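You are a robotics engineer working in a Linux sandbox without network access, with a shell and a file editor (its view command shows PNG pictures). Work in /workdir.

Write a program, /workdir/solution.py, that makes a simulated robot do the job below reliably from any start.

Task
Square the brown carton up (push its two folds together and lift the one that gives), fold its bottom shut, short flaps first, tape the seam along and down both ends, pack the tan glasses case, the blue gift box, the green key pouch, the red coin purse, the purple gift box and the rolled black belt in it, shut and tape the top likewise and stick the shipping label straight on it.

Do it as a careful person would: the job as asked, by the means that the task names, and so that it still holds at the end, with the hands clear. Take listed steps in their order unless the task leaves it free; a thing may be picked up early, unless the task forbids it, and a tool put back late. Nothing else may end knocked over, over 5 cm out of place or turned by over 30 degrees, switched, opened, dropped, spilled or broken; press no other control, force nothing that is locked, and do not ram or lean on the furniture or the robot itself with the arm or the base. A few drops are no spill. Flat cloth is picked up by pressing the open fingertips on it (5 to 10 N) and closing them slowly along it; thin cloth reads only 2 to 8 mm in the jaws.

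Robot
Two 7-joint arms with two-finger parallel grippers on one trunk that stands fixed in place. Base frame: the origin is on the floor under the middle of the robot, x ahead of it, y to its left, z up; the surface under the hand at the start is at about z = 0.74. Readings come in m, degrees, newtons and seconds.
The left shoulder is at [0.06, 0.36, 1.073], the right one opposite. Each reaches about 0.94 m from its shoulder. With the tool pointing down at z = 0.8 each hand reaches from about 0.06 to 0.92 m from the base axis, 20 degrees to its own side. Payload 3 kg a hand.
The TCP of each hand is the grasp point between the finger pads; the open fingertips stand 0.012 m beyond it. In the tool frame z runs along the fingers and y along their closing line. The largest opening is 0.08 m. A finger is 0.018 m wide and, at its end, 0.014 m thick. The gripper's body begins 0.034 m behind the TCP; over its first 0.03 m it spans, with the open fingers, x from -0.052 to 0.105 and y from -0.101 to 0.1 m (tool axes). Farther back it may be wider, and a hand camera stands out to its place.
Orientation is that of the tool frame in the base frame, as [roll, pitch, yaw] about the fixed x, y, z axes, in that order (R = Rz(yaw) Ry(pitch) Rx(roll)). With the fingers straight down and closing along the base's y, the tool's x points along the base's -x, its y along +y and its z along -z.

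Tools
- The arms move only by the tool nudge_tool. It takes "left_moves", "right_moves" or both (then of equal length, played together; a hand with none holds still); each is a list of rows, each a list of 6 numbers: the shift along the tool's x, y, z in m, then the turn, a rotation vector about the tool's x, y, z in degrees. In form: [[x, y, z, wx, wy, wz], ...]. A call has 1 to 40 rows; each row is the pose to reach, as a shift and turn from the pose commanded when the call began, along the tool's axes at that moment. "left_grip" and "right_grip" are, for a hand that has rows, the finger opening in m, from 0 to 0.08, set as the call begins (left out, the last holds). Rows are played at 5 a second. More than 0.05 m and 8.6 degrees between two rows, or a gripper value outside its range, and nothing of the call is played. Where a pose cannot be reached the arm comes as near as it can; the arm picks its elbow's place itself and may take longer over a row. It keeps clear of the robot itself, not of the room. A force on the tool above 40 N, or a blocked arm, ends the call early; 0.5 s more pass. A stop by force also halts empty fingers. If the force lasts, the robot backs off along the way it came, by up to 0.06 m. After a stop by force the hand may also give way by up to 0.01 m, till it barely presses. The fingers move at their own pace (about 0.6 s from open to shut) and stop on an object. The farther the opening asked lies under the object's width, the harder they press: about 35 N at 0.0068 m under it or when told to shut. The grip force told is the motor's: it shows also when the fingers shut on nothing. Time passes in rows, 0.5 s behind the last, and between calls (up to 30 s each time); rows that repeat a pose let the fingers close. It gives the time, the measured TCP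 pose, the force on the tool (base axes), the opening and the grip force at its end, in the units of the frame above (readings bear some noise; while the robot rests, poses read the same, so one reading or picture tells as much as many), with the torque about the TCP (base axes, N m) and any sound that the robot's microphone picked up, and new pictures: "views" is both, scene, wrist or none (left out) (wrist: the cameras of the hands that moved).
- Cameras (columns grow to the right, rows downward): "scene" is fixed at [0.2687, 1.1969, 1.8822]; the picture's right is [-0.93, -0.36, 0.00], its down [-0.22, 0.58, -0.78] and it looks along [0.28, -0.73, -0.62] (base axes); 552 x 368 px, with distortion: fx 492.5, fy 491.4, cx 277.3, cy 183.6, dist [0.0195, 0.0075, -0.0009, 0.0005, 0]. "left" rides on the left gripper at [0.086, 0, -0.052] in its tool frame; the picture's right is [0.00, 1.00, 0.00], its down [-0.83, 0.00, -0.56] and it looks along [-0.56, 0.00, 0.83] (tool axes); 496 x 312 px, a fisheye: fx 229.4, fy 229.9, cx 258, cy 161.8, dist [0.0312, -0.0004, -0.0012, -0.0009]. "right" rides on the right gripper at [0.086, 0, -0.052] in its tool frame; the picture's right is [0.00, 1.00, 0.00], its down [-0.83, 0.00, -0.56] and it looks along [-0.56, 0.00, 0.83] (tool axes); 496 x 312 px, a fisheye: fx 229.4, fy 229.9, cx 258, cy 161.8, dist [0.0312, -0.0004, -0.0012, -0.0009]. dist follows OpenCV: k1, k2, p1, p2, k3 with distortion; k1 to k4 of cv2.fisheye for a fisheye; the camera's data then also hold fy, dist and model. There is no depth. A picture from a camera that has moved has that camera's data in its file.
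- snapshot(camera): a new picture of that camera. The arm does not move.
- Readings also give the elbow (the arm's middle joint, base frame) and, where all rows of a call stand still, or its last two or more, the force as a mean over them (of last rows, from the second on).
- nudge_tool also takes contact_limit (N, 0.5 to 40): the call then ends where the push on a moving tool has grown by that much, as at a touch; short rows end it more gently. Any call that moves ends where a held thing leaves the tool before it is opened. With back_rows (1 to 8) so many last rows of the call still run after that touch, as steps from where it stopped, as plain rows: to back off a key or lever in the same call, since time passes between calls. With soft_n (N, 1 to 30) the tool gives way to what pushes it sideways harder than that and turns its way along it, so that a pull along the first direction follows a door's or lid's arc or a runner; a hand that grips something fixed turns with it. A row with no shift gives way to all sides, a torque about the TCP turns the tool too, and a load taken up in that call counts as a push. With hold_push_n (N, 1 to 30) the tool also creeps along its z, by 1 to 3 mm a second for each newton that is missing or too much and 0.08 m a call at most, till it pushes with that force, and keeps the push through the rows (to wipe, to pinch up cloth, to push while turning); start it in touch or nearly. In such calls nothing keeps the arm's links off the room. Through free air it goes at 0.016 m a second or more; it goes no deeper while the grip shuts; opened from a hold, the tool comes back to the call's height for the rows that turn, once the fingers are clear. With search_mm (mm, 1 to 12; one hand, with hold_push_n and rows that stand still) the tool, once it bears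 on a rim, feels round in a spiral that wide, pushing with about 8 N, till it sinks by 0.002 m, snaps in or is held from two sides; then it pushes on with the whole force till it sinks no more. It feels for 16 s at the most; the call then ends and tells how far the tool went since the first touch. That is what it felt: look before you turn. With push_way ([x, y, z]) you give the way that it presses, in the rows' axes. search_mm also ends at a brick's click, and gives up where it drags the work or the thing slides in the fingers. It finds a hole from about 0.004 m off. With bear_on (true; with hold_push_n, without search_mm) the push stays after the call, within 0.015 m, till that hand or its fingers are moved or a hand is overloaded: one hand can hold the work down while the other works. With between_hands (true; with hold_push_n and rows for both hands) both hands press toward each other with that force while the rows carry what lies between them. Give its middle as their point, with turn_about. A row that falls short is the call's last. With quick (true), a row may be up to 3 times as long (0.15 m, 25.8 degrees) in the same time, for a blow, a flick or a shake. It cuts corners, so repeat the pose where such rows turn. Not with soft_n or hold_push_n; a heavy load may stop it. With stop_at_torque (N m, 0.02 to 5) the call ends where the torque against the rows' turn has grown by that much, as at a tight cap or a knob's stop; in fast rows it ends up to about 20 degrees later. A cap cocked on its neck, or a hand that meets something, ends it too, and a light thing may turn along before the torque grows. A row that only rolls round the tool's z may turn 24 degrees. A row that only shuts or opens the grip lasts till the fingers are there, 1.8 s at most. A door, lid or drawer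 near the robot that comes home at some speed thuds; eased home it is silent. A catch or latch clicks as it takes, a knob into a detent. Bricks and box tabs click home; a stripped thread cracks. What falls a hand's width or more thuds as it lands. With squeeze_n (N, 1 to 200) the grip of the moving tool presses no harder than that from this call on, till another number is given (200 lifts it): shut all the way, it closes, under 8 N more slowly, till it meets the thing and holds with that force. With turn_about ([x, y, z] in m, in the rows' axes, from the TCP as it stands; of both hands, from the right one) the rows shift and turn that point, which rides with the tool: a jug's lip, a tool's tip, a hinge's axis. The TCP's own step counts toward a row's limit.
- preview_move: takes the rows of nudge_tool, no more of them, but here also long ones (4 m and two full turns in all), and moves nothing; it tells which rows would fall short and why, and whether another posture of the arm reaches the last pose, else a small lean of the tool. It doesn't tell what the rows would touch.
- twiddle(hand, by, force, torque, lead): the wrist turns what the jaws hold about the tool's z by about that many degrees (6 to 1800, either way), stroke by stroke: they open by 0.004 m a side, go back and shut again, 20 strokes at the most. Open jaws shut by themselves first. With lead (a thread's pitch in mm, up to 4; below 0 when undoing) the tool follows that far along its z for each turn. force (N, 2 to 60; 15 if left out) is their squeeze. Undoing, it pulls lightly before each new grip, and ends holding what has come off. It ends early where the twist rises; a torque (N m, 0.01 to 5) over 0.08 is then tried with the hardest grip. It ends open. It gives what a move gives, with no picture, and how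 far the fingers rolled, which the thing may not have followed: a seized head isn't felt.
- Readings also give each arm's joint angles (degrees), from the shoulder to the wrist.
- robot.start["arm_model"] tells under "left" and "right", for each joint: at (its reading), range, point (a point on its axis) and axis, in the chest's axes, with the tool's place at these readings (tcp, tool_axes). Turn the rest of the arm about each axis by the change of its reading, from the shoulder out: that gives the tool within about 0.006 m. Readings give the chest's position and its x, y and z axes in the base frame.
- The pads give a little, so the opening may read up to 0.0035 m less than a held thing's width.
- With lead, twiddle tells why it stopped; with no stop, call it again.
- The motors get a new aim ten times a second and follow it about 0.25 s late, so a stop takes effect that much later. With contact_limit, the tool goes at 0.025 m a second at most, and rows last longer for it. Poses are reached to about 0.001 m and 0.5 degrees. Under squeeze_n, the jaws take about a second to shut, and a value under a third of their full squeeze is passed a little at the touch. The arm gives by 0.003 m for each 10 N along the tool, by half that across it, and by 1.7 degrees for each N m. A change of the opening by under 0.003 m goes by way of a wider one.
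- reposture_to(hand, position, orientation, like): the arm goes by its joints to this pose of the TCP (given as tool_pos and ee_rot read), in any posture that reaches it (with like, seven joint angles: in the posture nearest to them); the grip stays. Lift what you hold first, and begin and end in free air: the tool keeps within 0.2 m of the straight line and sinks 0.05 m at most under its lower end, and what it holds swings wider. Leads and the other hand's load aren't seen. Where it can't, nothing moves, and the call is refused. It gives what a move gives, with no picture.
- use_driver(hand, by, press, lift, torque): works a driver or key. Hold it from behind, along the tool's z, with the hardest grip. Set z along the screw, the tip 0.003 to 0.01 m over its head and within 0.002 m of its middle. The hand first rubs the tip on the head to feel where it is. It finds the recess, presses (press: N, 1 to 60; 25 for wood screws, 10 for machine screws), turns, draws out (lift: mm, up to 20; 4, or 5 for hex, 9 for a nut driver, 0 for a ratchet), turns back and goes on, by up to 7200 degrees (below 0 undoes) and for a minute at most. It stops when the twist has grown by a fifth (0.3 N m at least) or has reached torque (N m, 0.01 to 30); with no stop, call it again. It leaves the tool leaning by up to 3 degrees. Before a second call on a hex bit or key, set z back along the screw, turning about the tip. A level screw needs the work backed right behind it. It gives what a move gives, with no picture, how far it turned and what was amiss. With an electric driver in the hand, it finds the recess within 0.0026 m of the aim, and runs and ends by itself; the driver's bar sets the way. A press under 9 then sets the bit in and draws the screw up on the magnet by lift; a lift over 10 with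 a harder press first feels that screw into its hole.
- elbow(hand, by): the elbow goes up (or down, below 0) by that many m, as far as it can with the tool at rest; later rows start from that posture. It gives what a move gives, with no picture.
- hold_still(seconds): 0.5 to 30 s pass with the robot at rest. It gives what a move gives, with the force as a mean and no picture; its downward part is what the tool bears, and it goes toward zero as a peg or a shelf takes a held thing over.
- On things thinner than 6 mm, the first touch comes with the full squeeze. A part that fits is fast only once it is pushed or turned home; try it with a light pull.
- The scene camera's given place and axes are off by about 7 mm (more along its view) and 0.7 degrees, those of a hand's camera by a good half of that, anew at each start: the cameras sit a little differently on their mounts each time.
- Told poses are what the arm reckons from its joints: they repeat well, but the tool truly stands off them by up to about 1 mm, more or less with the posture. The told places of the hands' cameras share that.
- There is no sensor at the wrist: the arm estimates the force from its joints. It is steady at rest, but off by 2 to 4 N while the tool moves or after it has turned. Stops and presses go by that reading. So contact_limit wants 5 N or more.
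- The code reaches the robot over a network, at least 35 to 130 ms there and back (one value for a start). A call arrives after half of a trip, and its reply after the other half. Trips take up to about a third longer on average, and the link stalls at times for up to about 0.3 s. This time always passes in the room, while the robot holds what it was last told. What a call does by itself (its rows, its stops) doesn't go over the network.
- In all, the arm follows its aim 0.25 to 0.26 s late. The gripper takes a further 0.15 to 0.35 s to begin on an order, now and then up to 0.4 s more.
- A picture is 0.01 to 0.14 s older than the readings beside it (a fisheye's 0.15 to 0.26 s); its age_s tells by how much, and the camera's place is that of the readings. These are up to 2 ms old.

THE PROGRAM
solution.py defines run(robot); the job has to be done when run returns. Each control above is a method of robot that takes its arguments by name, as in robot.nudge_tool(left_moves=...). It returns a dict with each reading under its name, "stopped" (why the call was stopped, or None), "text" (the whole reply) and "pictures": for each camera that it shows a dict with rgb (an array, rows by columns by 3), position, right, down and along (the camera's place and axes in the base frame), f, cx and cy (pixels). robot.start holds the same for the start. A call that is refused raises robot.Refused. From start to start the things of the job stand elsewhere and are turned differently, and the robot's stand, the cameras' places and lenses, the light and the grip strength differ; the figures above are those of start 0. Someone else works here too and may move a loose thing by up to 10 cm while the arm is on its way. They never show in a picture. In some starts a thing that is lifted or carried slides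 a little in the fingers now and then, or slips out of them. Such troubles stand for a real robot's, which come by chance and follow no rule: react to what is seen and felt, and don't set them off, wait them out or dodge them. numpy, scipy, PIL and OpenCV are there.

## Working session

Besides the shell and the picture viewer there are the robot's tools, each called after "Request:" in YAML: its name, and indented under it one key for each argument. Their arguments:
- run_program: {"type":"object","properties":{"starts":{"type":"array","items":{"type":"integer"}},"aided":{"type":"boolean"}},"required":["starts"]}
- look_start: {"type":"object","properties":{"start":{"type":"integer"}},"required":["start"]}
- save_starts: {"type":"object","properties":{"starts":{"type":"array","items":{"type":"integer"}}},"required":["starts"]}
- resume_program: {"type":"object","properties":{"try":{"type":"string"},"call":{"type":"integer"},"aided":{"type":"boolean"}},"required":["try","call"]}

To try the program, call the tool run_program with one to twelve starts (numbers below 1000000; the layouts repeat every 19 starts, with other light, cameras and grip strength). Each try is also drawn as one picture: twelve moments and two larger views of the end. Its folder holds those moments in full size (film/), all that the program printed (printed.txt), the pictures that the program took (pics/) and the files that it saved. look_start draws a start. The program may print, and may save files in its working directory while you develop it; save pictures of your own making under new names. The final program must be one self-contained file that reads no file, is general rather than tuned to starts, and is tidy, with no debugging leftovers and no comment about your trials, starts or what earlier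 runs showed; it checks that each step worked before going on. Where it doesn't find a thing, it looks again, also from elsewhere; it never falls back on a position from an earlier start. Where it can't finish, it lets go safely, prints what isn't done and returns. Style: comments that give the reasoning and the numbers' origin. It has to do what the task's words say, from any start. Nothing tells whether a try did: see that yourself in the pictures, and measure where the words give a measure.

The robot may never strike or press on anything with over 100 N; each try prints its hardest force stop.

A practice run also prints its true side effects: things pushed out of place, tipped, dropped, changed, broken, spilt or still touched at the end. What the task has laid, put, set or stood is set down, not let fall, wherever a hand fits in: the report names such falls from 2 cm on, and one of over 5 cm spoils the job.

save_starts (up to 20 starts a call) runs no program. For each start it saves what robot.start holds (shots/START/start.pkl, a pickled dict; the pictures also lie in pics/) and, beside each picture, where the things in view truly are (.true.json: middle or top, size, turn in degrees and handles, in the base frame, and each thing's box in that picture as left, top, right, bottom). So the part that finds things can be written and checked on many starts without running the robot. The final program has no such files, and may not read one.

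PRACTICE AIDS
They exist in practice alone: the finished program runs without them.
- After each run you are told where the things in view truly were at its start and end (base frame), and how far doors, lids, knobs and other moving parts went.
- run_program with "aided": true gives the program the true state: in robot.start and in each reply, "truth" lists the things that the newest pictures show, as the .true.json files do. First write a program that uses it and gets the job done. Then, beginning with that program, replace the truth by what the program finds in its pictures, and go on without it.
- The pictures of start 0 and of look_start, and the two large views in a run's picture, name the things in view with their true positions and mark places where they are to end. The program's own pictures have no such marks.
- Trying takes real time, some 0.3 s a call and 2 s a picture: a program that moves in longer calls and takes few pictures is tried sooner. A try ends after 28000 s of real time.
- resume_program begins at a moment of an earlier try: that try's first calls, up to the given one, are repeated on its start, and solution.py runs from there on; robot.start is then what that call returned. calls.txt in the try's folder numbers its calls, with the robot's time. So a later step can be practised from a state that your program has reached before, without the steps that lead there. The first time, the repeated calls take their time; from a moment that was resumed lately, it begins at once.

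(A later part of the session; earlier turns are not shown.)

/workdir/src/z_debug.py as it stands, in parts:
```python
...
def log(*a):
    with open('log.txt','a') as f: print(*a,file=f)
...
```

Request:
run_program:
  starts: [114,118,115,110]
  aided: true

```text
start 114: the program ran to its end; ended at 285 s after 136 calls; force stops 1, the hardest at 40 N; side effects: order carton is still touched; order carton right is still touched; order carton left is still touched; picture: runs/038_start114/film.png
truly, at the start (base frame, m): tan glasses case middle [0.753, 0.232, 0.756], turned 85.0 degrees; brown carton inside top [0.665, 0.004, 0.828], turned -105.0 degrees; blue gift box middle [0.856, -0.623, 0.751], turned 150.0 degrees; green key pouch middle [0.818, -0.505, 0.751], turned -62.0 degrees; red coin purse middle [0.904, -0.104, 0.752], turned -137.0 degrees; purple gift box middle [0.62, -0.58, 0.754], turned 58.0 degrees; rolled black belt middle [0.667, 0.213, 0.755], turned -47.0 degrees; shipping label middle [0.876, 0.267, 0.815], turned -102.0 degrees; brown carton left bottom flap middle [0.63, 0.05, 0.749], turned to 0.0 degrees (shut 90.0, open 0.0); brown carton left wall middle [0.717, 0.027, 0.749], turned to 2.0 degrees (shut 90.0, open 0.0); brown carton front bottom flap middle [0.617, 0.017, 0.742], turned to 0.0 degrees (shut 90.0, open 0.0); brown carton right bottom flap middle [0.568, -0.182, 0.745], turned to -0.0 degrees (shut 90.0, open 0.0); brown carton back bottom flap middle [0.573, -0.147, 0.752], turned to 0.0 degrees (shut 90.0, open 0.0); brown carton left top flap middle [0.804, 0.004, 0.749], turned to 0.0 degrees (shut 90.0, open 0.0); brown carton back wall middle [0.664, -0.171, 0.752], turned to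 178.0 degrees (shut 90.0, open 0.0); label feeder middle [0.901, 0.261, 0.777], turned -102.0 degrees
truly, at the end (base frame, m): brown carton middle [0.627, 0.019, 0.766], turned -94.0 degrees; tan glasses case middle [0.727, 0.326, 0.756], turned 85.0 degrees; brown carton inside top [0.584, 0.039, 0.851], turned -94.0 degrees; blue gift box middle [0.856, -0.623, 0.751], turned 150.0 degrees; green key pouch middle [0.818, -0.505, 0.751], turned -62.0 degrees; red coin purse middle [0.904, -0.104, 0.752], turned -137.0 degrees; purple gift box middle [0.62, -0.58, 0.754], turned 58.0 degrees; rolled black belt middle [0.627, 0.253, 0.755], turned -47.0 degrees; shipping label middle [0.876, 0.267, 0.815], turned -102.0 degrees; brown carton left wall middle [0.63, 0.054, 0.766], turned to 2.1 degrees (shut 90.0, open 0.0); brown carton back wall middle [0.615, -0.145, 0.81], turned to 177.9 degrees (shut 90.0, open 0.0); brown carton left top flap middle [0.72, 0.047, 0.766], turned to 0.0 degrees (shut 90.0, open 0.0); brown carton left bottom flap middle [0.54, 0.061, 0.765], turned to 0.1 degrees (shut 90.0, open 0.0); brown carton back bottom flap middle [0.521, -0.138, 0.81], turned to 0.0 degrees (shut 90.0, open 0.0); brown carton back top flap middle [0.708, -0.153, 0.81], turned to 0.0 degrees (shut 90.0, open 0.0); brown carton front top flap middle [0.721, 0.011, 0.766], turned to 0.0 degrees (shut 90.0, open 0.0)
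truly, parts that move: brown carton left bottom flap turns from 90 (shut) to 0 (open) degrees: 0 at the start, 0 to 0.1 on the way, 0.1 at the end; brown carton left wall turns from 90 (shut) to 0 (open) degrees: 2 at the start, 2 to 2.1 on the way, 2.1 at the end; brown carton front bottom flap turns from 90 (shut) to 0 (open) degrees: 0 at the start, 0 to 0.1 on the way, 0.1 at the end; brown carton right bottom flap turns from 90 (shut) to 0 (open) degrees: -0 at the start, -0 to -0 on the way, 0 at the end; brown carton back bottom flap turns from 90 (shut) to 0 (open) degrees: 0 at the start, 0 to 0 on the way, 0 at the end; brown carton left top flap turns from 90 (shut) to 0 (open) degrees: 0 at the start, 0 to 0 on the way, 0 at the end; brown carton back wall turns from 90 (shut) to 0 (open) degrees: 178 at the start, 177.9 to 178 on the way, 177.9 at the end; brown carton back top flap turns from 90 (shut) to 0 (open) degrees: 0 at the start, 0 to 0 on the way, 0 at the end

start 118: the program ran to its end; ended at 87 s after 44 calls; force stops 1, the hardest at 41 N; side effects: none; picture: runs/038_start118/film.png
truly, at the start (base frame, m): brown carton middle [0.652, 0.251, 0.742], turned -68.0 degrees; tan glasses case middle [0.719, 0.694, 0.756], turned -99.0 degrees; brown carton inside top [0.61, 0.234, 0.828], turned -68.0 degrees; blue gift box middle [0.772, -0.292, 0.751], turned 25.0 degrees; green key pouch middle [0.603, -0.247, 0.751], turned -114.0 degrees; red coin purse middle [0.626, 0.457, 0.752], turned 143.0 degrees; purple gift box middle [0.926, -0.238, 0.754], turned 44.0 degrees; rolled black belt middle [0.87, 0.68, 0.755], turned 101.0 degrees; shipping label middle [0.839, 0.538, 0.815], turned -97.0 degrees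; brown carton back bottom flap middle [0.629, 0.058, 0.752], turned to 0.0 degrees (shut 90.0, open 0.0); brown carton back wall middle [0.716, 0.093, 0.752], turned to 178.0 degrees (shut 90.0, open 0.0); red tape gun middle [0.755, -0.088, 0.769], turned -8.0 degrees; brown carton front bottom flap middle [0.565, 0.215, 0.742], turned to 0.0 degrees (shut 90.0, open 0.0); brown carton back top flap middle [0.803, 0.129, 0.752], turned to 0.0 degrees (shut 90.0, open 0.0); brown carton left bottom flap middle [0.555, 0.249, 0.749], turned to 0.0 degrees (shut 90.0, open 0.0); brown carton left wall middle [0.638, 0.283, 0.749], turned to 2.0 degrees (shut 90.0, open 0.0)
truly, at the end (base frame, m): brown carton middle [0.621, 0.307, 0.742], turned -88.0 degrees; tan glasses case middle [0.719, 0.694, 0.756], turned -99.0 degrees; brown carton inside top [0.576, 0.305, 0.828], turned -88.0 degrees; blue gift box middle [0.772, -0.292, 0.751], turned 25.0 degrees; green key pouch middle [0.603, -0.247, 0.751], turned -114.0 degrees; red coin purse middle [0.631, 0.534, 0.752], turned 145.0 degrees; purple gift box middle [0.926, -0.238, 0.754], turned 44.0 degrees; rolled black belt middle [0.87, 0.68, 0.755], turned 101.0 degrees; shipping label middle [0.839, 0.538, 0.815], turned -97.0 degrees; brown carton left wall middle [0.619, 0.342, 0.752], turned to 4.0 degrees (shut 90.0, open 0.0); brown carton back wall middle [0.627, 0.138, 0.757], turned to 176.0 degrees (shut 90.0, open 0.0); brown carton left top flap middle [0.709, 0.346, 0.752], turned to 0.0 degrees (shut 90.0, open 0.0); brown carton left bottom flap middle [0.529, 0.339, 0.751], turned to 0.2 degrees (shut 90.0, open 0.0); brown carton right bottom flap middle [0.539, 0.099, 0.748], turned to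 -0.1 degrees (shut 90.0, open 0.0); brown carton back bottom flap middle [0.534, 0.134, 0.757], turned to 0.2 degrees (shut 90.0, open 0.0); brown carton back top flap middle [0.721, 0.141, 0.757], turned to 0.0 degrees (shut 90.0, open 0.0)
truly, parts that move: brown carton back bottom flap turns from 90 (shut) to 0 (open) degrees: 0 at the start, 0 to 0.2 on the way, 0.2 at the end; brown carton back wall turns from 90 (shut) to 0 (open) degrees: 178 at the start, 176 to 178 on the way, 176 at the end; brown carton front bottom flap turns from 90 (shut) to 0 (open) degrees: 0 at the start, 0 to 0.1 on the way, 0.1 at the end; brown carton back top flap turns from 90 (shut) to 0 (open) degrees: 0 at the start, 0 to 0 on the way, 0 at the end; brown carton left bottom flap turns from 90 (shut) to 0 (open) degrees: 0 at the start, 0 to 0.2 on the way, 0.2 at the end; brown carton left wall turns from 90 (shut) to 0 (open) degrees: 2 at the start, 2 to 4 on the way, 4 at the end; brown carton left top flap turns from 90 (shut) to 0 (open) degrees: 0 at the start, 0 to 0 on the way, 0 at the end; brown carton front top flap turns from 90 (shut) to 0 (open) degrees: 0 at the start, 0 to 0.1 on the way, 0.1 at the end

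start 115: the program ran to its end; ended at 104 s after 49 calls; force stops 1, the hardest at 40 N; side effects: order carton right is still touched; order carton left is still touched; picture: runs/038_start115/film.png
truly, at the start (base frame, m): tan glasses case middle [0.614, 0.364, 0.756], turned -32.0 degrees; brown carton inside top [0.686, 0.086, 0.828], turned -88.0 degrees; blue gift box middle [0.786, -0.384, 0.751], turned 0.0 degrees; green key pouch middle [0.627, -0.434, 0.751], turned 93.0 degrees; red coin purse middle [0.825, 0.293, 0.752], turned -173.0 degrees; purple gift box middle [0.922, -0.465, 0.754], turned -127.0 degrees; rolled black belt middle [0.628, 0.246, 0.755], turned -6.0 degrees; shipping label middle [0.79, 0.422, 0.815], turned -105.0 degrees; brown carton back bottom flap middle [0.643, -0.085, 0.752], turned to 0.0 degrees (shut 90.0, open 0.0); brown carton right bottom flap middle [0.649, -0.12, 0.745], turned to -0.0 degrees (shut 90.0, open 0.0); brown carton back wall middle [0.737, -0.082, 0.752], turned to 178.0 degrees (shut 90.0, open 0.0); red tape gun middle [0.731, -0.266, 0.769], turned -4.0 degrees; label feeder middle [0.816, 0.415, 0.777], turned -105.0 degrees; brown carton left bottom flap middle [0.64, 0.12, 0.749], turned to 0.0 degrees (shut 90.0, open 0.0); brown carton left wall middle [0.73, 0.123, 0.749], turned to 2.0 degrees (shut 90.0, open 0.0); brown carton back top flap middle [0.831, -0.078, 0.752], turned to 0.0 degrees (shut 90.0, open 0.0)
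truly, at the end (base frame, m): brown carton middle [0.626, 0.125, 0.766], turned -88.0 degrees; tan glasses case middle [0.614, 0.364, 0.756], turned -32.0 degrees; brown carton inside top [0.581, 0.141, 0.851], turned -88.0 degrees; blue gift box middle [0.786, -0.384, 0.751], turned 0.0 degrees; green key pouch middle [0.627, -0.434, 0.751], turned 93.0 degrees; red coin purse middle [0.826, 0.245, 0.752], turned -173.0 degrees; purple gift box middle [0.922, -0.465, 0.754], turned -127.0 degrees; rolled black belt middle [0.721, 0.298, 0.755], turned -6.0 degrees; shipping label middle [0.79, 0.422, 0.815], turned -105.0 degrees; brown carton left wall middle [0.625, 0.161, 0.766], turned to 2.1 degrees (shut 90.0, open 0.0); brown carton back wall middle [0.63, -0.039, 0.81], turned to 177.9 degrees (shut 90.0, open 0.0); brown carton right top flap middle [0.721, -0.072, 0.81], turned to -0.0 degrees (shut 90.0, open 0.0); brown carton right bottom flap middle [0.541, -0.077, 0.81], turned to 0.0 degrees (shut 90.0, open 0.0); brown carton left top flap middle [0.715, 0.163, 0.766], turned to 0.0 degrees (shut 90.0, open 0.0); brown carton left bottom flap middle [0.535, 0.159, 0.766], turned to 0.2 degrees (shut 90.0, open 0.0); brown carton back top flap middle [0.724, -0.037, 0.81], turned to 0.0 degrees (shut 90.0, open 0.0)
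truly, parts that move: brown carton back bottom flap turns from 90 (shut) to 0 (open) degrees: 0 at the start, 0 to 0.3 on the way, 0.3 at the end; brown carton right bottom flap turns from 90 (shut) to 0 (open) degrees: -0 at the start, -0 to -0 on the way, 0 at the end; brown carton back wall turns from 90 (shut) to 0 (open) degrees: 178 at the start, 177.9 to 178 on the way, 177.9 at the end; brown carton left bottom flap turns from 90 (shut) to 0 (open) degrees: 0 at the start, 0 to 0.2 on the way, 0.2 at the end; brown carton left wall turns from 90 (shut) to 0 (open) degrees: 2 at the start, 2 to 2.1 on the way, 2.1 at the end; brown carton back top flap turns from 90 (shut) to 0 (open) degrees: 0 at the start, 0 to 0 on the way, 0 at the end; brown carton front bottom flap turns from 90 (shut) to 0 (open) degrees: 0 at the start, 0 to 0.1 on the way, 0.1 at the end; brown carton left top flap turns from 90 (shut) to 0 (open) degrees: 0 at the start, 0 to 0 on the way, 0 at the end

start 110: the program ran to its end; ended at 52 s after 27 calls; force stops 1, the hardest at 41 N; side effects: order carton right is still touched; order carton left is still touched; picture: runs/038_start110/film.png
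truly, at the start (base frame, m): brown carton middle [0.738, 0.085, 0.742], turned -90.0 degrees; tan glasses case middle [0.608, 0.483, 0.756], turned -77.0 degrees; brown carton inside top [0.693, 0.085, 0.828], turned -90.0 degrees; blue gift box middle [0.819, -0.485, 0.751], turned 177.0 degrees; green key pouch middle [0.603, -0.438, 0.751], turned 75.0 degrees; red coin purse middle [0.736, 0.469, 0.752], turned 40.0 degrees; purple gift box middle [0.919, -0.475, 0.754], turned -99.0 degrees; rolled black belt middle [0.61, 0.356, 0.755], turned -43.0 degrees; shipping label middle [0.848, 0.35, 0.815], turned -90.0 degrees; brown carton back bottom flap middle [0.644, -0.085, 0.752], turned to 0.0 degrees (shut 90.0, open 0.0); brown carton back wall middle [0.738, -0.085, 0.752], turned to 178.0 degrees (shut 90.0, open 0.0); red tape gun middle [0.752, -0.3, 0.769], turned 0.0 degrees; brown carton front bottom flap middle [0.644, 0.085, 0.742], turned to 0.0 degrees (shut 90.0, open 0.0); brown carton back top flap middle [0.832, -0.085, 0.752], turned to 0.0 degrees (shut 90.0, open 0.0); brown carton left bottom flap middle [0.648, 0.12, 0.749], turned to 0.0 degrees (shut 90.0, open 0.0); brown carton left wall middle [0.738, 0.12, 0.749], turned to 2.0 degrees (shut 90.0, open 0.0)
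truly, at the end (base frame, m): brown carton middle [0.627, 0.085, 0.769], turned -88.0 degrees; tan glasses case middle [0.608, 0.483, 0.756], turned -77.0 degrees; brown carton inside top [0.582, 0.104, 0.854], turned -88.0 degrees; blue gift box middle [0.819, -0.485, 0.751], turned 177.0 degrees; green key pouch middle [0.603, -0.438, 0.751], turned 75.0 degrees; red coin purse middle [0.736, 0.469, 0.752], turned 40.0 degrees; purple gift box middle [0.919, -0.475, 0.754], turned -99.0 degrees; rolled black belt middle [0.61, 0.356, 0.755], turned -43.0 degrees; shipping label middle [0.848, 0.35, 0.815], turned -90.0 degrees; brown carton left wall middle [0.626, 0.121, 0.768], turned to 2.2 degrees (shut 90.0, open 0.0); brown carton back wall middle [0.632, -0.077, 0.818], turned to 177.8 degrees (shut 90.0, open 0.0); brown carton right bottom flap middle [0.543, -0.116, 0.819], turned to 0.0 degrees (shut 90.0, open 0.0); brown carton left top flap middle [0.716, 0.124, 0.768], turned to 0.0 degrees (shut 90.0, open 0.0); brown carton left bottom flap middle [0.536, 0.119, 0.768], turned to 0.2 degrees (shut 90.0, open 0.0); brown carton back bottom flap middle [0.538, -0.08, 0.818], turned to 0.3 degrees (shut 90.0, open 0.0); brown carton back top flap middle [0.726, -0.075, 0.818], turned to 0.0 degrees (shut 90.0, open 0.0)
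truly, parts that move: brown carton back bottom flap turns from 90 (shut) to 0 (open) degrees: 0 at the start, 0 to 0.3 on the way, 0.3 at the end; brown carton back wall turns from 90 (shut) to 0 (open) degrees: 178 at the start, 177.8 to 178 on the way, 177.8 at the end; brown carton front bottom flap turns from 90 (shut) to 0 (open) degrees: 0 at the start, 0 to 0.1 on the way, 0.1 at the end; brown carton back top flap turns from 90 (shut) to 0 (open) degrees: 0 at the start, 0 to 0 on the way, 0 at the end; brown carton left bottom flap turns from 90 (shut) to 0 (open) degrees: 0 at the start, 0 to 0.3 on the way, 0.2 at the end; brown carton left wall turns from 90 (shut) to 0 (open) degrees: 2 at the start, 2 to 2.2 on the way, 2.2 at the end; brown carton left top flap turns from 90 (shut) to 0 (open) degrees: 0 at the start, 0 to 0 on the way, 0 at the end; brown carton right bottom flap turns from 90 (shut) to 0 (open) degrees: -0 at the start, -0 to -0 on the way, 0 at the end
```

```bash
cd /workdir && cat > dev/sum.sh <<'EOF'
#!/bin/bash
# sum.sh [run prefix]: log lines other than plain calls
cd /workdir; P=${1:-$(ls runs | tail -1 | cut -c1-3)}
for R in runs/$P*; do echo "## $R"; grep -E -v '^ c[0-9]' $R/log.txt | cut -c1-${W:-420}; grep -E 'STOP|SHORT|REFUSED' $R/log.txt | cut -c1-330; done; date
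EOF
chmod +x dev/sum.sh; dev/sum.sh
```

```text
## runs/038_start110
STEP 0 look over the table @0
SURVEY s0.94 s0.76 s0.78 s0.92 s0.86 s0.83 s0.54 s0.70 s0.88 f0.88,0.92,0.96,0.87,0.96,0.96,0.45,0.85,0.94
SURVEY carton (739 -1 -0.2) err(1 -1 -0) tape (696 -318 0.5) err(-1 -1 1) shipping (848 349 -0.0) err(0 -1 -0) green (603 -437 71.6) err(-0 1 -3) red (735 467 38.1) err(-1 -2 -2) tan (607 480 -76.4) err(-1 -3 1) purple (924 -476 -45.2) err(5 -1 54) blue (820 -487 -3.9) err(1 -2 -1) rolled (610 354 2.8) err(-0 -2 0) [-1.8  1.7 -5.4 -0.2  0.  -0.1] [-0.2 -2.1 -0.6  0.1  0.2 -0.4]
STEP 1 make room round the carton @9
LOC carton (738 -1 -0.1) err(0 -1 -0) off 1 f0.88
LOC carton (626 -0 1.0) err(-0 -0 -0) off 12 f0.90
STEP 2 square the carton up @19
LOC carton (626 -1 1.1) err(-0 -1 0) off 0 f0.88
TROUBLE a move was stopped: stopped in row 16 (left hand): the force on the tool passed its limit at 41 N (the readings are from after the stop); the commanded pose is now the measured one
EXC      ^^^^^^^^^^^^^^^^^^^^^^^^^^^^^^^^^^^^^^^^^^^^^^^^^^^^^^^^^^^^^^^^^^
  File "solution.py", line 583, in move
    return any(self.play(rows[first:first + 40], options) for first in range(0, len(rows), 40))
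  File "solution.py", line 583, in <genexpr>
    return any(self.play(rows[first:first + 40], options) for first in range(0, len(rows), 40))
               ~~~~~~~~~^^^^^^^^^^^^^^^^^^^^^^^^^^^^^^^^^
  File "solution.py", line 599, in play
    raise Trouble(f"a move was stopped: {stopped}")
<run_path>.Trouble: a move was stopped: stopped in row 16 (left hand): the force on the tool passed its limit at 41 N (the readings are from after the stop); the commanded pose is now the measured one

END @27
 c27 t52 |L 624 213 754 F[2 4 4] w40.2 |R 634 -166 862 F[-2 -6  1] w71.1  STOP stopped in row 16 (left hand): the force on the tool passed its limit at 41 N (the readings are from after the stop); the commanded pose is now the measured one
## runs/038_start114
STEP 0 look over the table @0
SURVEY s0.96 s0.68 s0.88 s0.79 s0.75 s0.69 s0.88 s0.81 s0.84 f0.92,0.92,0.96,0.75,0.99,0.99,0.93,0.96,0.91
SURVEY carton (685 -89 -15.0) err(-1 -0 -0) tape (724 -369 -7.7) err(-3 -0 0) shipping (875 266 -12.1) err(-1 -1 -0) green (815 -505 -67.5) err(-3 0 -5) red (902 -104 43.2) err(-2 -0 0) tan (751 232 84.9) err(-2 -0 -0) purple (618 -580 57.3) err(-2 0 -1) blue (854 -623 -30.4) err(-2 -0 -0) rolled (666 212 -32.7) err(-1 -1 0) [ 0.3  2.   8.6 -0.1 -0.4  0.4] [ 0.7 -0.7 12.2  0.2 -0.3 -0.1]
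STEP 1 make room round the carton @9
LOC carton (685 -89 -15.2) err(-1 -0 -0) off 0 f0.89
LOC carton (617 -69 -5.0) off 2 f0.89
SHIFT red coin purse right slide 858 -79 740
LOC red (902 -104 43.2) err(-2 -0 0) off None f0.33 s0.95 f0.31
SURVEY s0.81 f1.00
SURVEY red (902 -104 43.1) err(-2 -0 0) [ 0.3  2.   8.6 -0.1 -0.4  0.4] [ 0.7 -0.7 12.2  0.2 -0.3 -0.1]
SHIFT red coin purse right slide 858 -79 740
LOC red (902 -104 43.1) err(-2 -0 0) off None f0.29 s0.95 f0.29
SURVEY s0.80 f0.99
SURVEY red (902 -105 43.0) err(-2 -1 0) [ 0.3  2.   8.6 -0.1 -0.4  0.4] [ 0.7 -0.7 12.2  0.2 -0.3 -0.1]
SHIFT red coin purse right slide 859 -80 740
LOC red (902 -105 43.0) err(-2 -1 0) off None f0.29 s0.97 f0.31
SURVEY s0.80 f1.00
SURVEY red (901 -104 42.8) err(-3 0 -0) [ 0.3  2.   8.6 -0.1 -0.4  0.4] [ 0.7 -0.7 12.2  0.2 -0.3 -0.1]
SHIFT red coin purse right slide 858 -79 740
LOC red (901 -104 42.8) err(-3 0 -0) off None f0.38 s0.95 f0.37
SURVEY s0.80 f1.00
SURVEY red (901 -103 43.4) err(-3 1 0) [ 0.3  2.   8.6 -0.1 -0.4  0.4] [ 0.7 -0.7 12.2  0.2 -0.3 -0.1]
SHIFT red coin purse right slide 858 -78 740
LOC red (901 -103 43.4) err(-3 1 0) off None f0.33 s0.97 f0.33
SURVEY s0.80 f1.00
SURVEY red (901 -103 42.9) err(-3 1 -0) [ 0.3  2.   8.6 -0.1 -0.4  0.4] [ 0.7 -0.7 12.2  0.2 -0.3 -0.1]
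SHIFT red coin purse right slide 858 -78 740
LOC red (901 -103 42.9) err(-3 1 -0) off None f0.29 s0.96 f0.29
SURVEY s0.79 f0.99
SURVEY red (901 -103 43.0) err(-3 1 -0) [ 0.3  2.   8.6 -0.1 -0.4  0.4] [ 0.7 -0.7 12.2  0.2 -0.3 -0.1]
SHIFT red coin purse right slide 858 -78 740
LOC red (901 -103 43.0) err(-3 1 -0) off None f0.28 s0.96 f0.31
SURVEY s0.80 f0.99
SURVEY red (901 -103 43.0) err(-3 1 0) [ 0.3  2.   8.6 -0.1 -0.4  0.4] [ 0.7 -0.7 12.2  0.2 -0.3 -0.1]
SHIFT tan glasses case left slide 725 328 740
LOC tan (751 234 85.0) err(-2 2 0) off 2 f0.70 s0.96 f0.69
LOC tan (726 328 84.7) err(-1 2 -0) off 0 f0.67 s0.93 f0.69
SHIFT rolled black belt left slide 624 255 740
LOC rolled (665 215 -32.7) err(-2 2 0) off 3 f0.94
LOC rolled (626 254 -32.7) err(-1 1 0) off 2 f0.80
STEP 2 square the carton up @128
LOC carton (616 -69 -5.0) err(-1 0 0) off 0 f0.89
TROUBLE a move was stopped: stopped in row 15 (left hand): the force on the tool passed its limit at 40 N (the readings are from after the stop); the commanded pose is now the measured one
EXC      ^^^^^^^^^^^^^^^^^^^^^^^^^^^^^^^^^^^^^^^^^^^^^^^^^^^^^^^^^^^^^^^^^^
  File "solution.py", line 583, in move
    return any(self.play(rows[first:first + 40], options) for first in range(0, len(rows), 40))
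  File "solution.py", line 583, in <genexpr>
    return any(self.play(rows[first:first + 40], options) for first in range(0, len(rows), 40))
               ~~~~~~~~~^^^^^^^^^^^^^^^^^^^^^^^^^^^^^^^^^
  File "solution.py", line 599, in play
    raise Trouble(f"a move was stopped: {stopped}")
<run_path>.Trouble: a move was stopped: stopped in row 15 (left hand): the force on the tool passed its limit at 40 N (the readings are from after the stop); the commanded pose is now the measured one

END @136
 c136 t285 |L 638 147 754 F[0 4 3] w39.8 |R 606 -234 849 F[-3 -6  2] w70.7  STOP stopped in row 15 (left hand): the force on the tool passed its limit at 40 N (the readings are from after the stop); the commanded pose is now the measured one
## runs/038_start115
STEP 0 look over the table @0
SURVEY s0.90 s0.85 s0.81 s0.92 s0.80 s0.76 s0.53 s0.67 s0.72 f0.90,0.97,0.97,0.95,0.95,0.99,0.87,0.61,0.92
SURVEY carton (734 3 2.0) err(0 0 -0) tape (673 -280 -3.9) err(-2 -1 0) shipping (791 422 -14.9) err(1 0 0) green (626 -433 -90.3) err(-1 1 -3) red (824 293 5.8) err(-1 0 -1) tan (614 365 -31.6) err(-0 1 0) purple (922 -466 52.4) err(-0 -1 -1) blue (786 -385 -0.0) err(-0 -1 -0) rolled (628 245 -3.4) err(0 -1 0) [  3.   -1.2 -12.3   0.   -0.3  -0.1] [-0.8 -2.6  9.2  0.1  0.   0. ]
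STEP 1 make room round the carton @9
SHIFT rolled black belt left slide 723 300 740
LOC rolled (627 246 -3.4) err(-1 0 0) off 2 f0.76
LOC rolled (719 298 -3.4) err(-2 0 0) off 4 f0.74 s0.84 f0.76
LOC carton (734 4 1.9) err(0 0 -0) off 1 f0.94
LOC carton (624 41 1.2) err(-0 1 0) off 11 f0.94
SHIFT red coin purse left slide 824 243 740
LOC red (822 292 5.6) err(-3 -1 -1) off 2 f0.54 s0.86 f0.54
LOC red (824 244 6.0) err(-2 -1 -1) off 1 f0.58 s0.90 f0.62
STEP 2 square the carton up @41
LOC carton (625 41 1.1) err(0 1 0) off 0 f0.94
TROUBLE a move was stopped: stopped in row 15 (left hand): the force on the tool passed its limit at 40 N (the readings are from after the stop); the commanded pose is now the measured one
EXC      ^^^^^^^^^^^^^^^^^^^^^^^^^^^^^^^^^^^^^^^^^^^^^^^^^^^^^^^^^^^^^^^^^^
  File "solution.py", line 583, in move
    return any(self.play(rows[first:first + 40], options) for first in range(0, len(rows), 40))
  File "solution.py", line 583, in <genexpr>
    return any(self.play(rows[first:first + 40], options) for first in range(0, len(rows), 40))
               ~~~~~~~~~^^^^^^^^^^^^^^^^^^^^^^^^^^^^^^^^^
  File "solution.py", line 599, in play
    raise Trouble(f"a move was stopped: {stopped}")
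<run_path>.Trouble: a move was stopped: stopped in row 15 (left hand): the force on the tool passed its limit at 40 N (the readings are from after the stop); the commanded pose is now the measured one

END @49
 c49 t104 |L 623 254 755 F[3 5 7] w39.6 |R 632 -127 849 F[-1 -2 -2] w70.6  STOP stopped in row 15 (left hand): the force on the tool passed its limit at 40 N (the readings are from after the stop); the commanded pose is now the measured one
## runs/038_start118
STEP 0 look over the table @0
SURVEY s0.95 s0.70 s0.86 s0.86 s0.85 s0.59 s0.82 s0.80 s0.45 s0.95 s0.76 s0.87 s0.85 s0.86 s0.62 s0.77 s0.78 s0.52 f0.92,0.97,0.99,0.86,0.93,0.97,0.88,0.95,0.54
SURVEY carton (684 172 22.4) err(1 0 0) tape (697 -97 -7.4) err(-1 0 1) shipping (839 539 -7.3) err(0 1 -0) green (602 -244 62.8) err(-1 3 -3) red (625 457 -39.0) err(-1 0 -2) tan (718 694 82.0) err(-1 0 1) purple (925 -237 43.8) err(-1 1 -0) blue (772 -291 25.5) err(0 1 1) rolled (872 681 -29.3) err(2 1 0) [ 3.5 -5.7  6.2 -0.4 -0.  -0.1] [ 6.   0.9 -1.8 -0.4 -0.1 -0.3]
STEP 1 make room round the carton @12
SHIFT red coin purse left slide 625 537 740
LOC red (621 460 -41.4) err(-5 3 -4) off 8 f0.65 s0.93 f0.67
LOC red (627 536 -39.4) err(-4 2 -4) off 2 f0.67 s0.91 f0.65
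LOC carton (683 174 22.2) err(-0 2 0) off 2 f0.96
LOC carton (620 228 1.0) err(0 1 -0) off 7 f0.91
STEP 2 square the carton up @36
LOC carton (620 228 1.0) err(0 1 0) off 0 f0.93
TROUBLE a move was stopped: stopped in row 16 (right hand): the force on the tool passed its limit at 41 N (the readings are from after the stop); the commanded pose is now the measured one
EXC     ^^^^^^^^^^^^^^^^^^^^^^^^^^^^^^^^^^^^^^^^^^^^^^^^^^^^^^^^^^^^^^^^^^
  File "solution.py", line 583, in move
    return any(self.play(rows[first:first + 40], options) for first in range(0, len(rows), 40))
  File "solution.py", line 583, in <genexpr>
    return any(self.play(rows[first:first + 40], options) for first in range(0, len(rows), 40))
               ~~~~~~~~~^^^^^^^^^^^^^^^^^^^^^^^^^^^^^^^^^
  File "solution.py", line 599, in play
    raise Trouble(f"a move was stopped: {stopped}")
<run_path>.Trouble: a move was stopped: stopped in row 16 (right hand): the force on the tool passed its limit at 41 N (the readings are from after the stop); the commanded pose is now the measured one

END @44
 c44 t87 |L 616 440 755 F[ 0 -1 -3] w39.9 |R 630 64 856 F[0 0 0] w80.1  STOP stopped in row 16 (right hand): the force on the tool passed its limit at 41 N (the readings are from after the stop); the commanded pose is now the measured one
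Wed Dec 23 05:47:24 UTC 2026
```

```bash
cd /workdir && ls && ls src dev && wc -l src/*.py
```

```text
dev
pics
runs
shots
solution.py
src
start0
v
dev:
base0.py
cam0.py
colours.py
crop.py
e1.py
e10.py
e11.py
e12.py
e13.py
e14.py
e15.py
e16.py
e17.py
e18.py
e19.py
e2.py
e20.py
e21.py
e22.py
e23.py
e24.py
e3.py
e4.py
e5.py
e6.py
e7.py
e8.py
e9.py
g.py
last.sh
lay.py
mont.py
off.py
reach.py
show.sh
sum.sh
t1.py
t2.py
t3.py
t4.py
t5.py

src:
a_geometry.py
b_things.py
c_vision.py
d_arms.py
e_motions.py
f_plan.py
g_bench.py
h_job.py
mk.py
z_debug.py
  103 src/a_geometry.py
  112 src/b_things.py
  225 src/c_vision.py
  182 src/d_arms.py
  131 src/e_motions.py
  273 src/f_plan.py
  146 src/g_bench.py
  443 src/h_job.py
   11 src/mk.py
   79 src/z_debug.py
 1705 total
```

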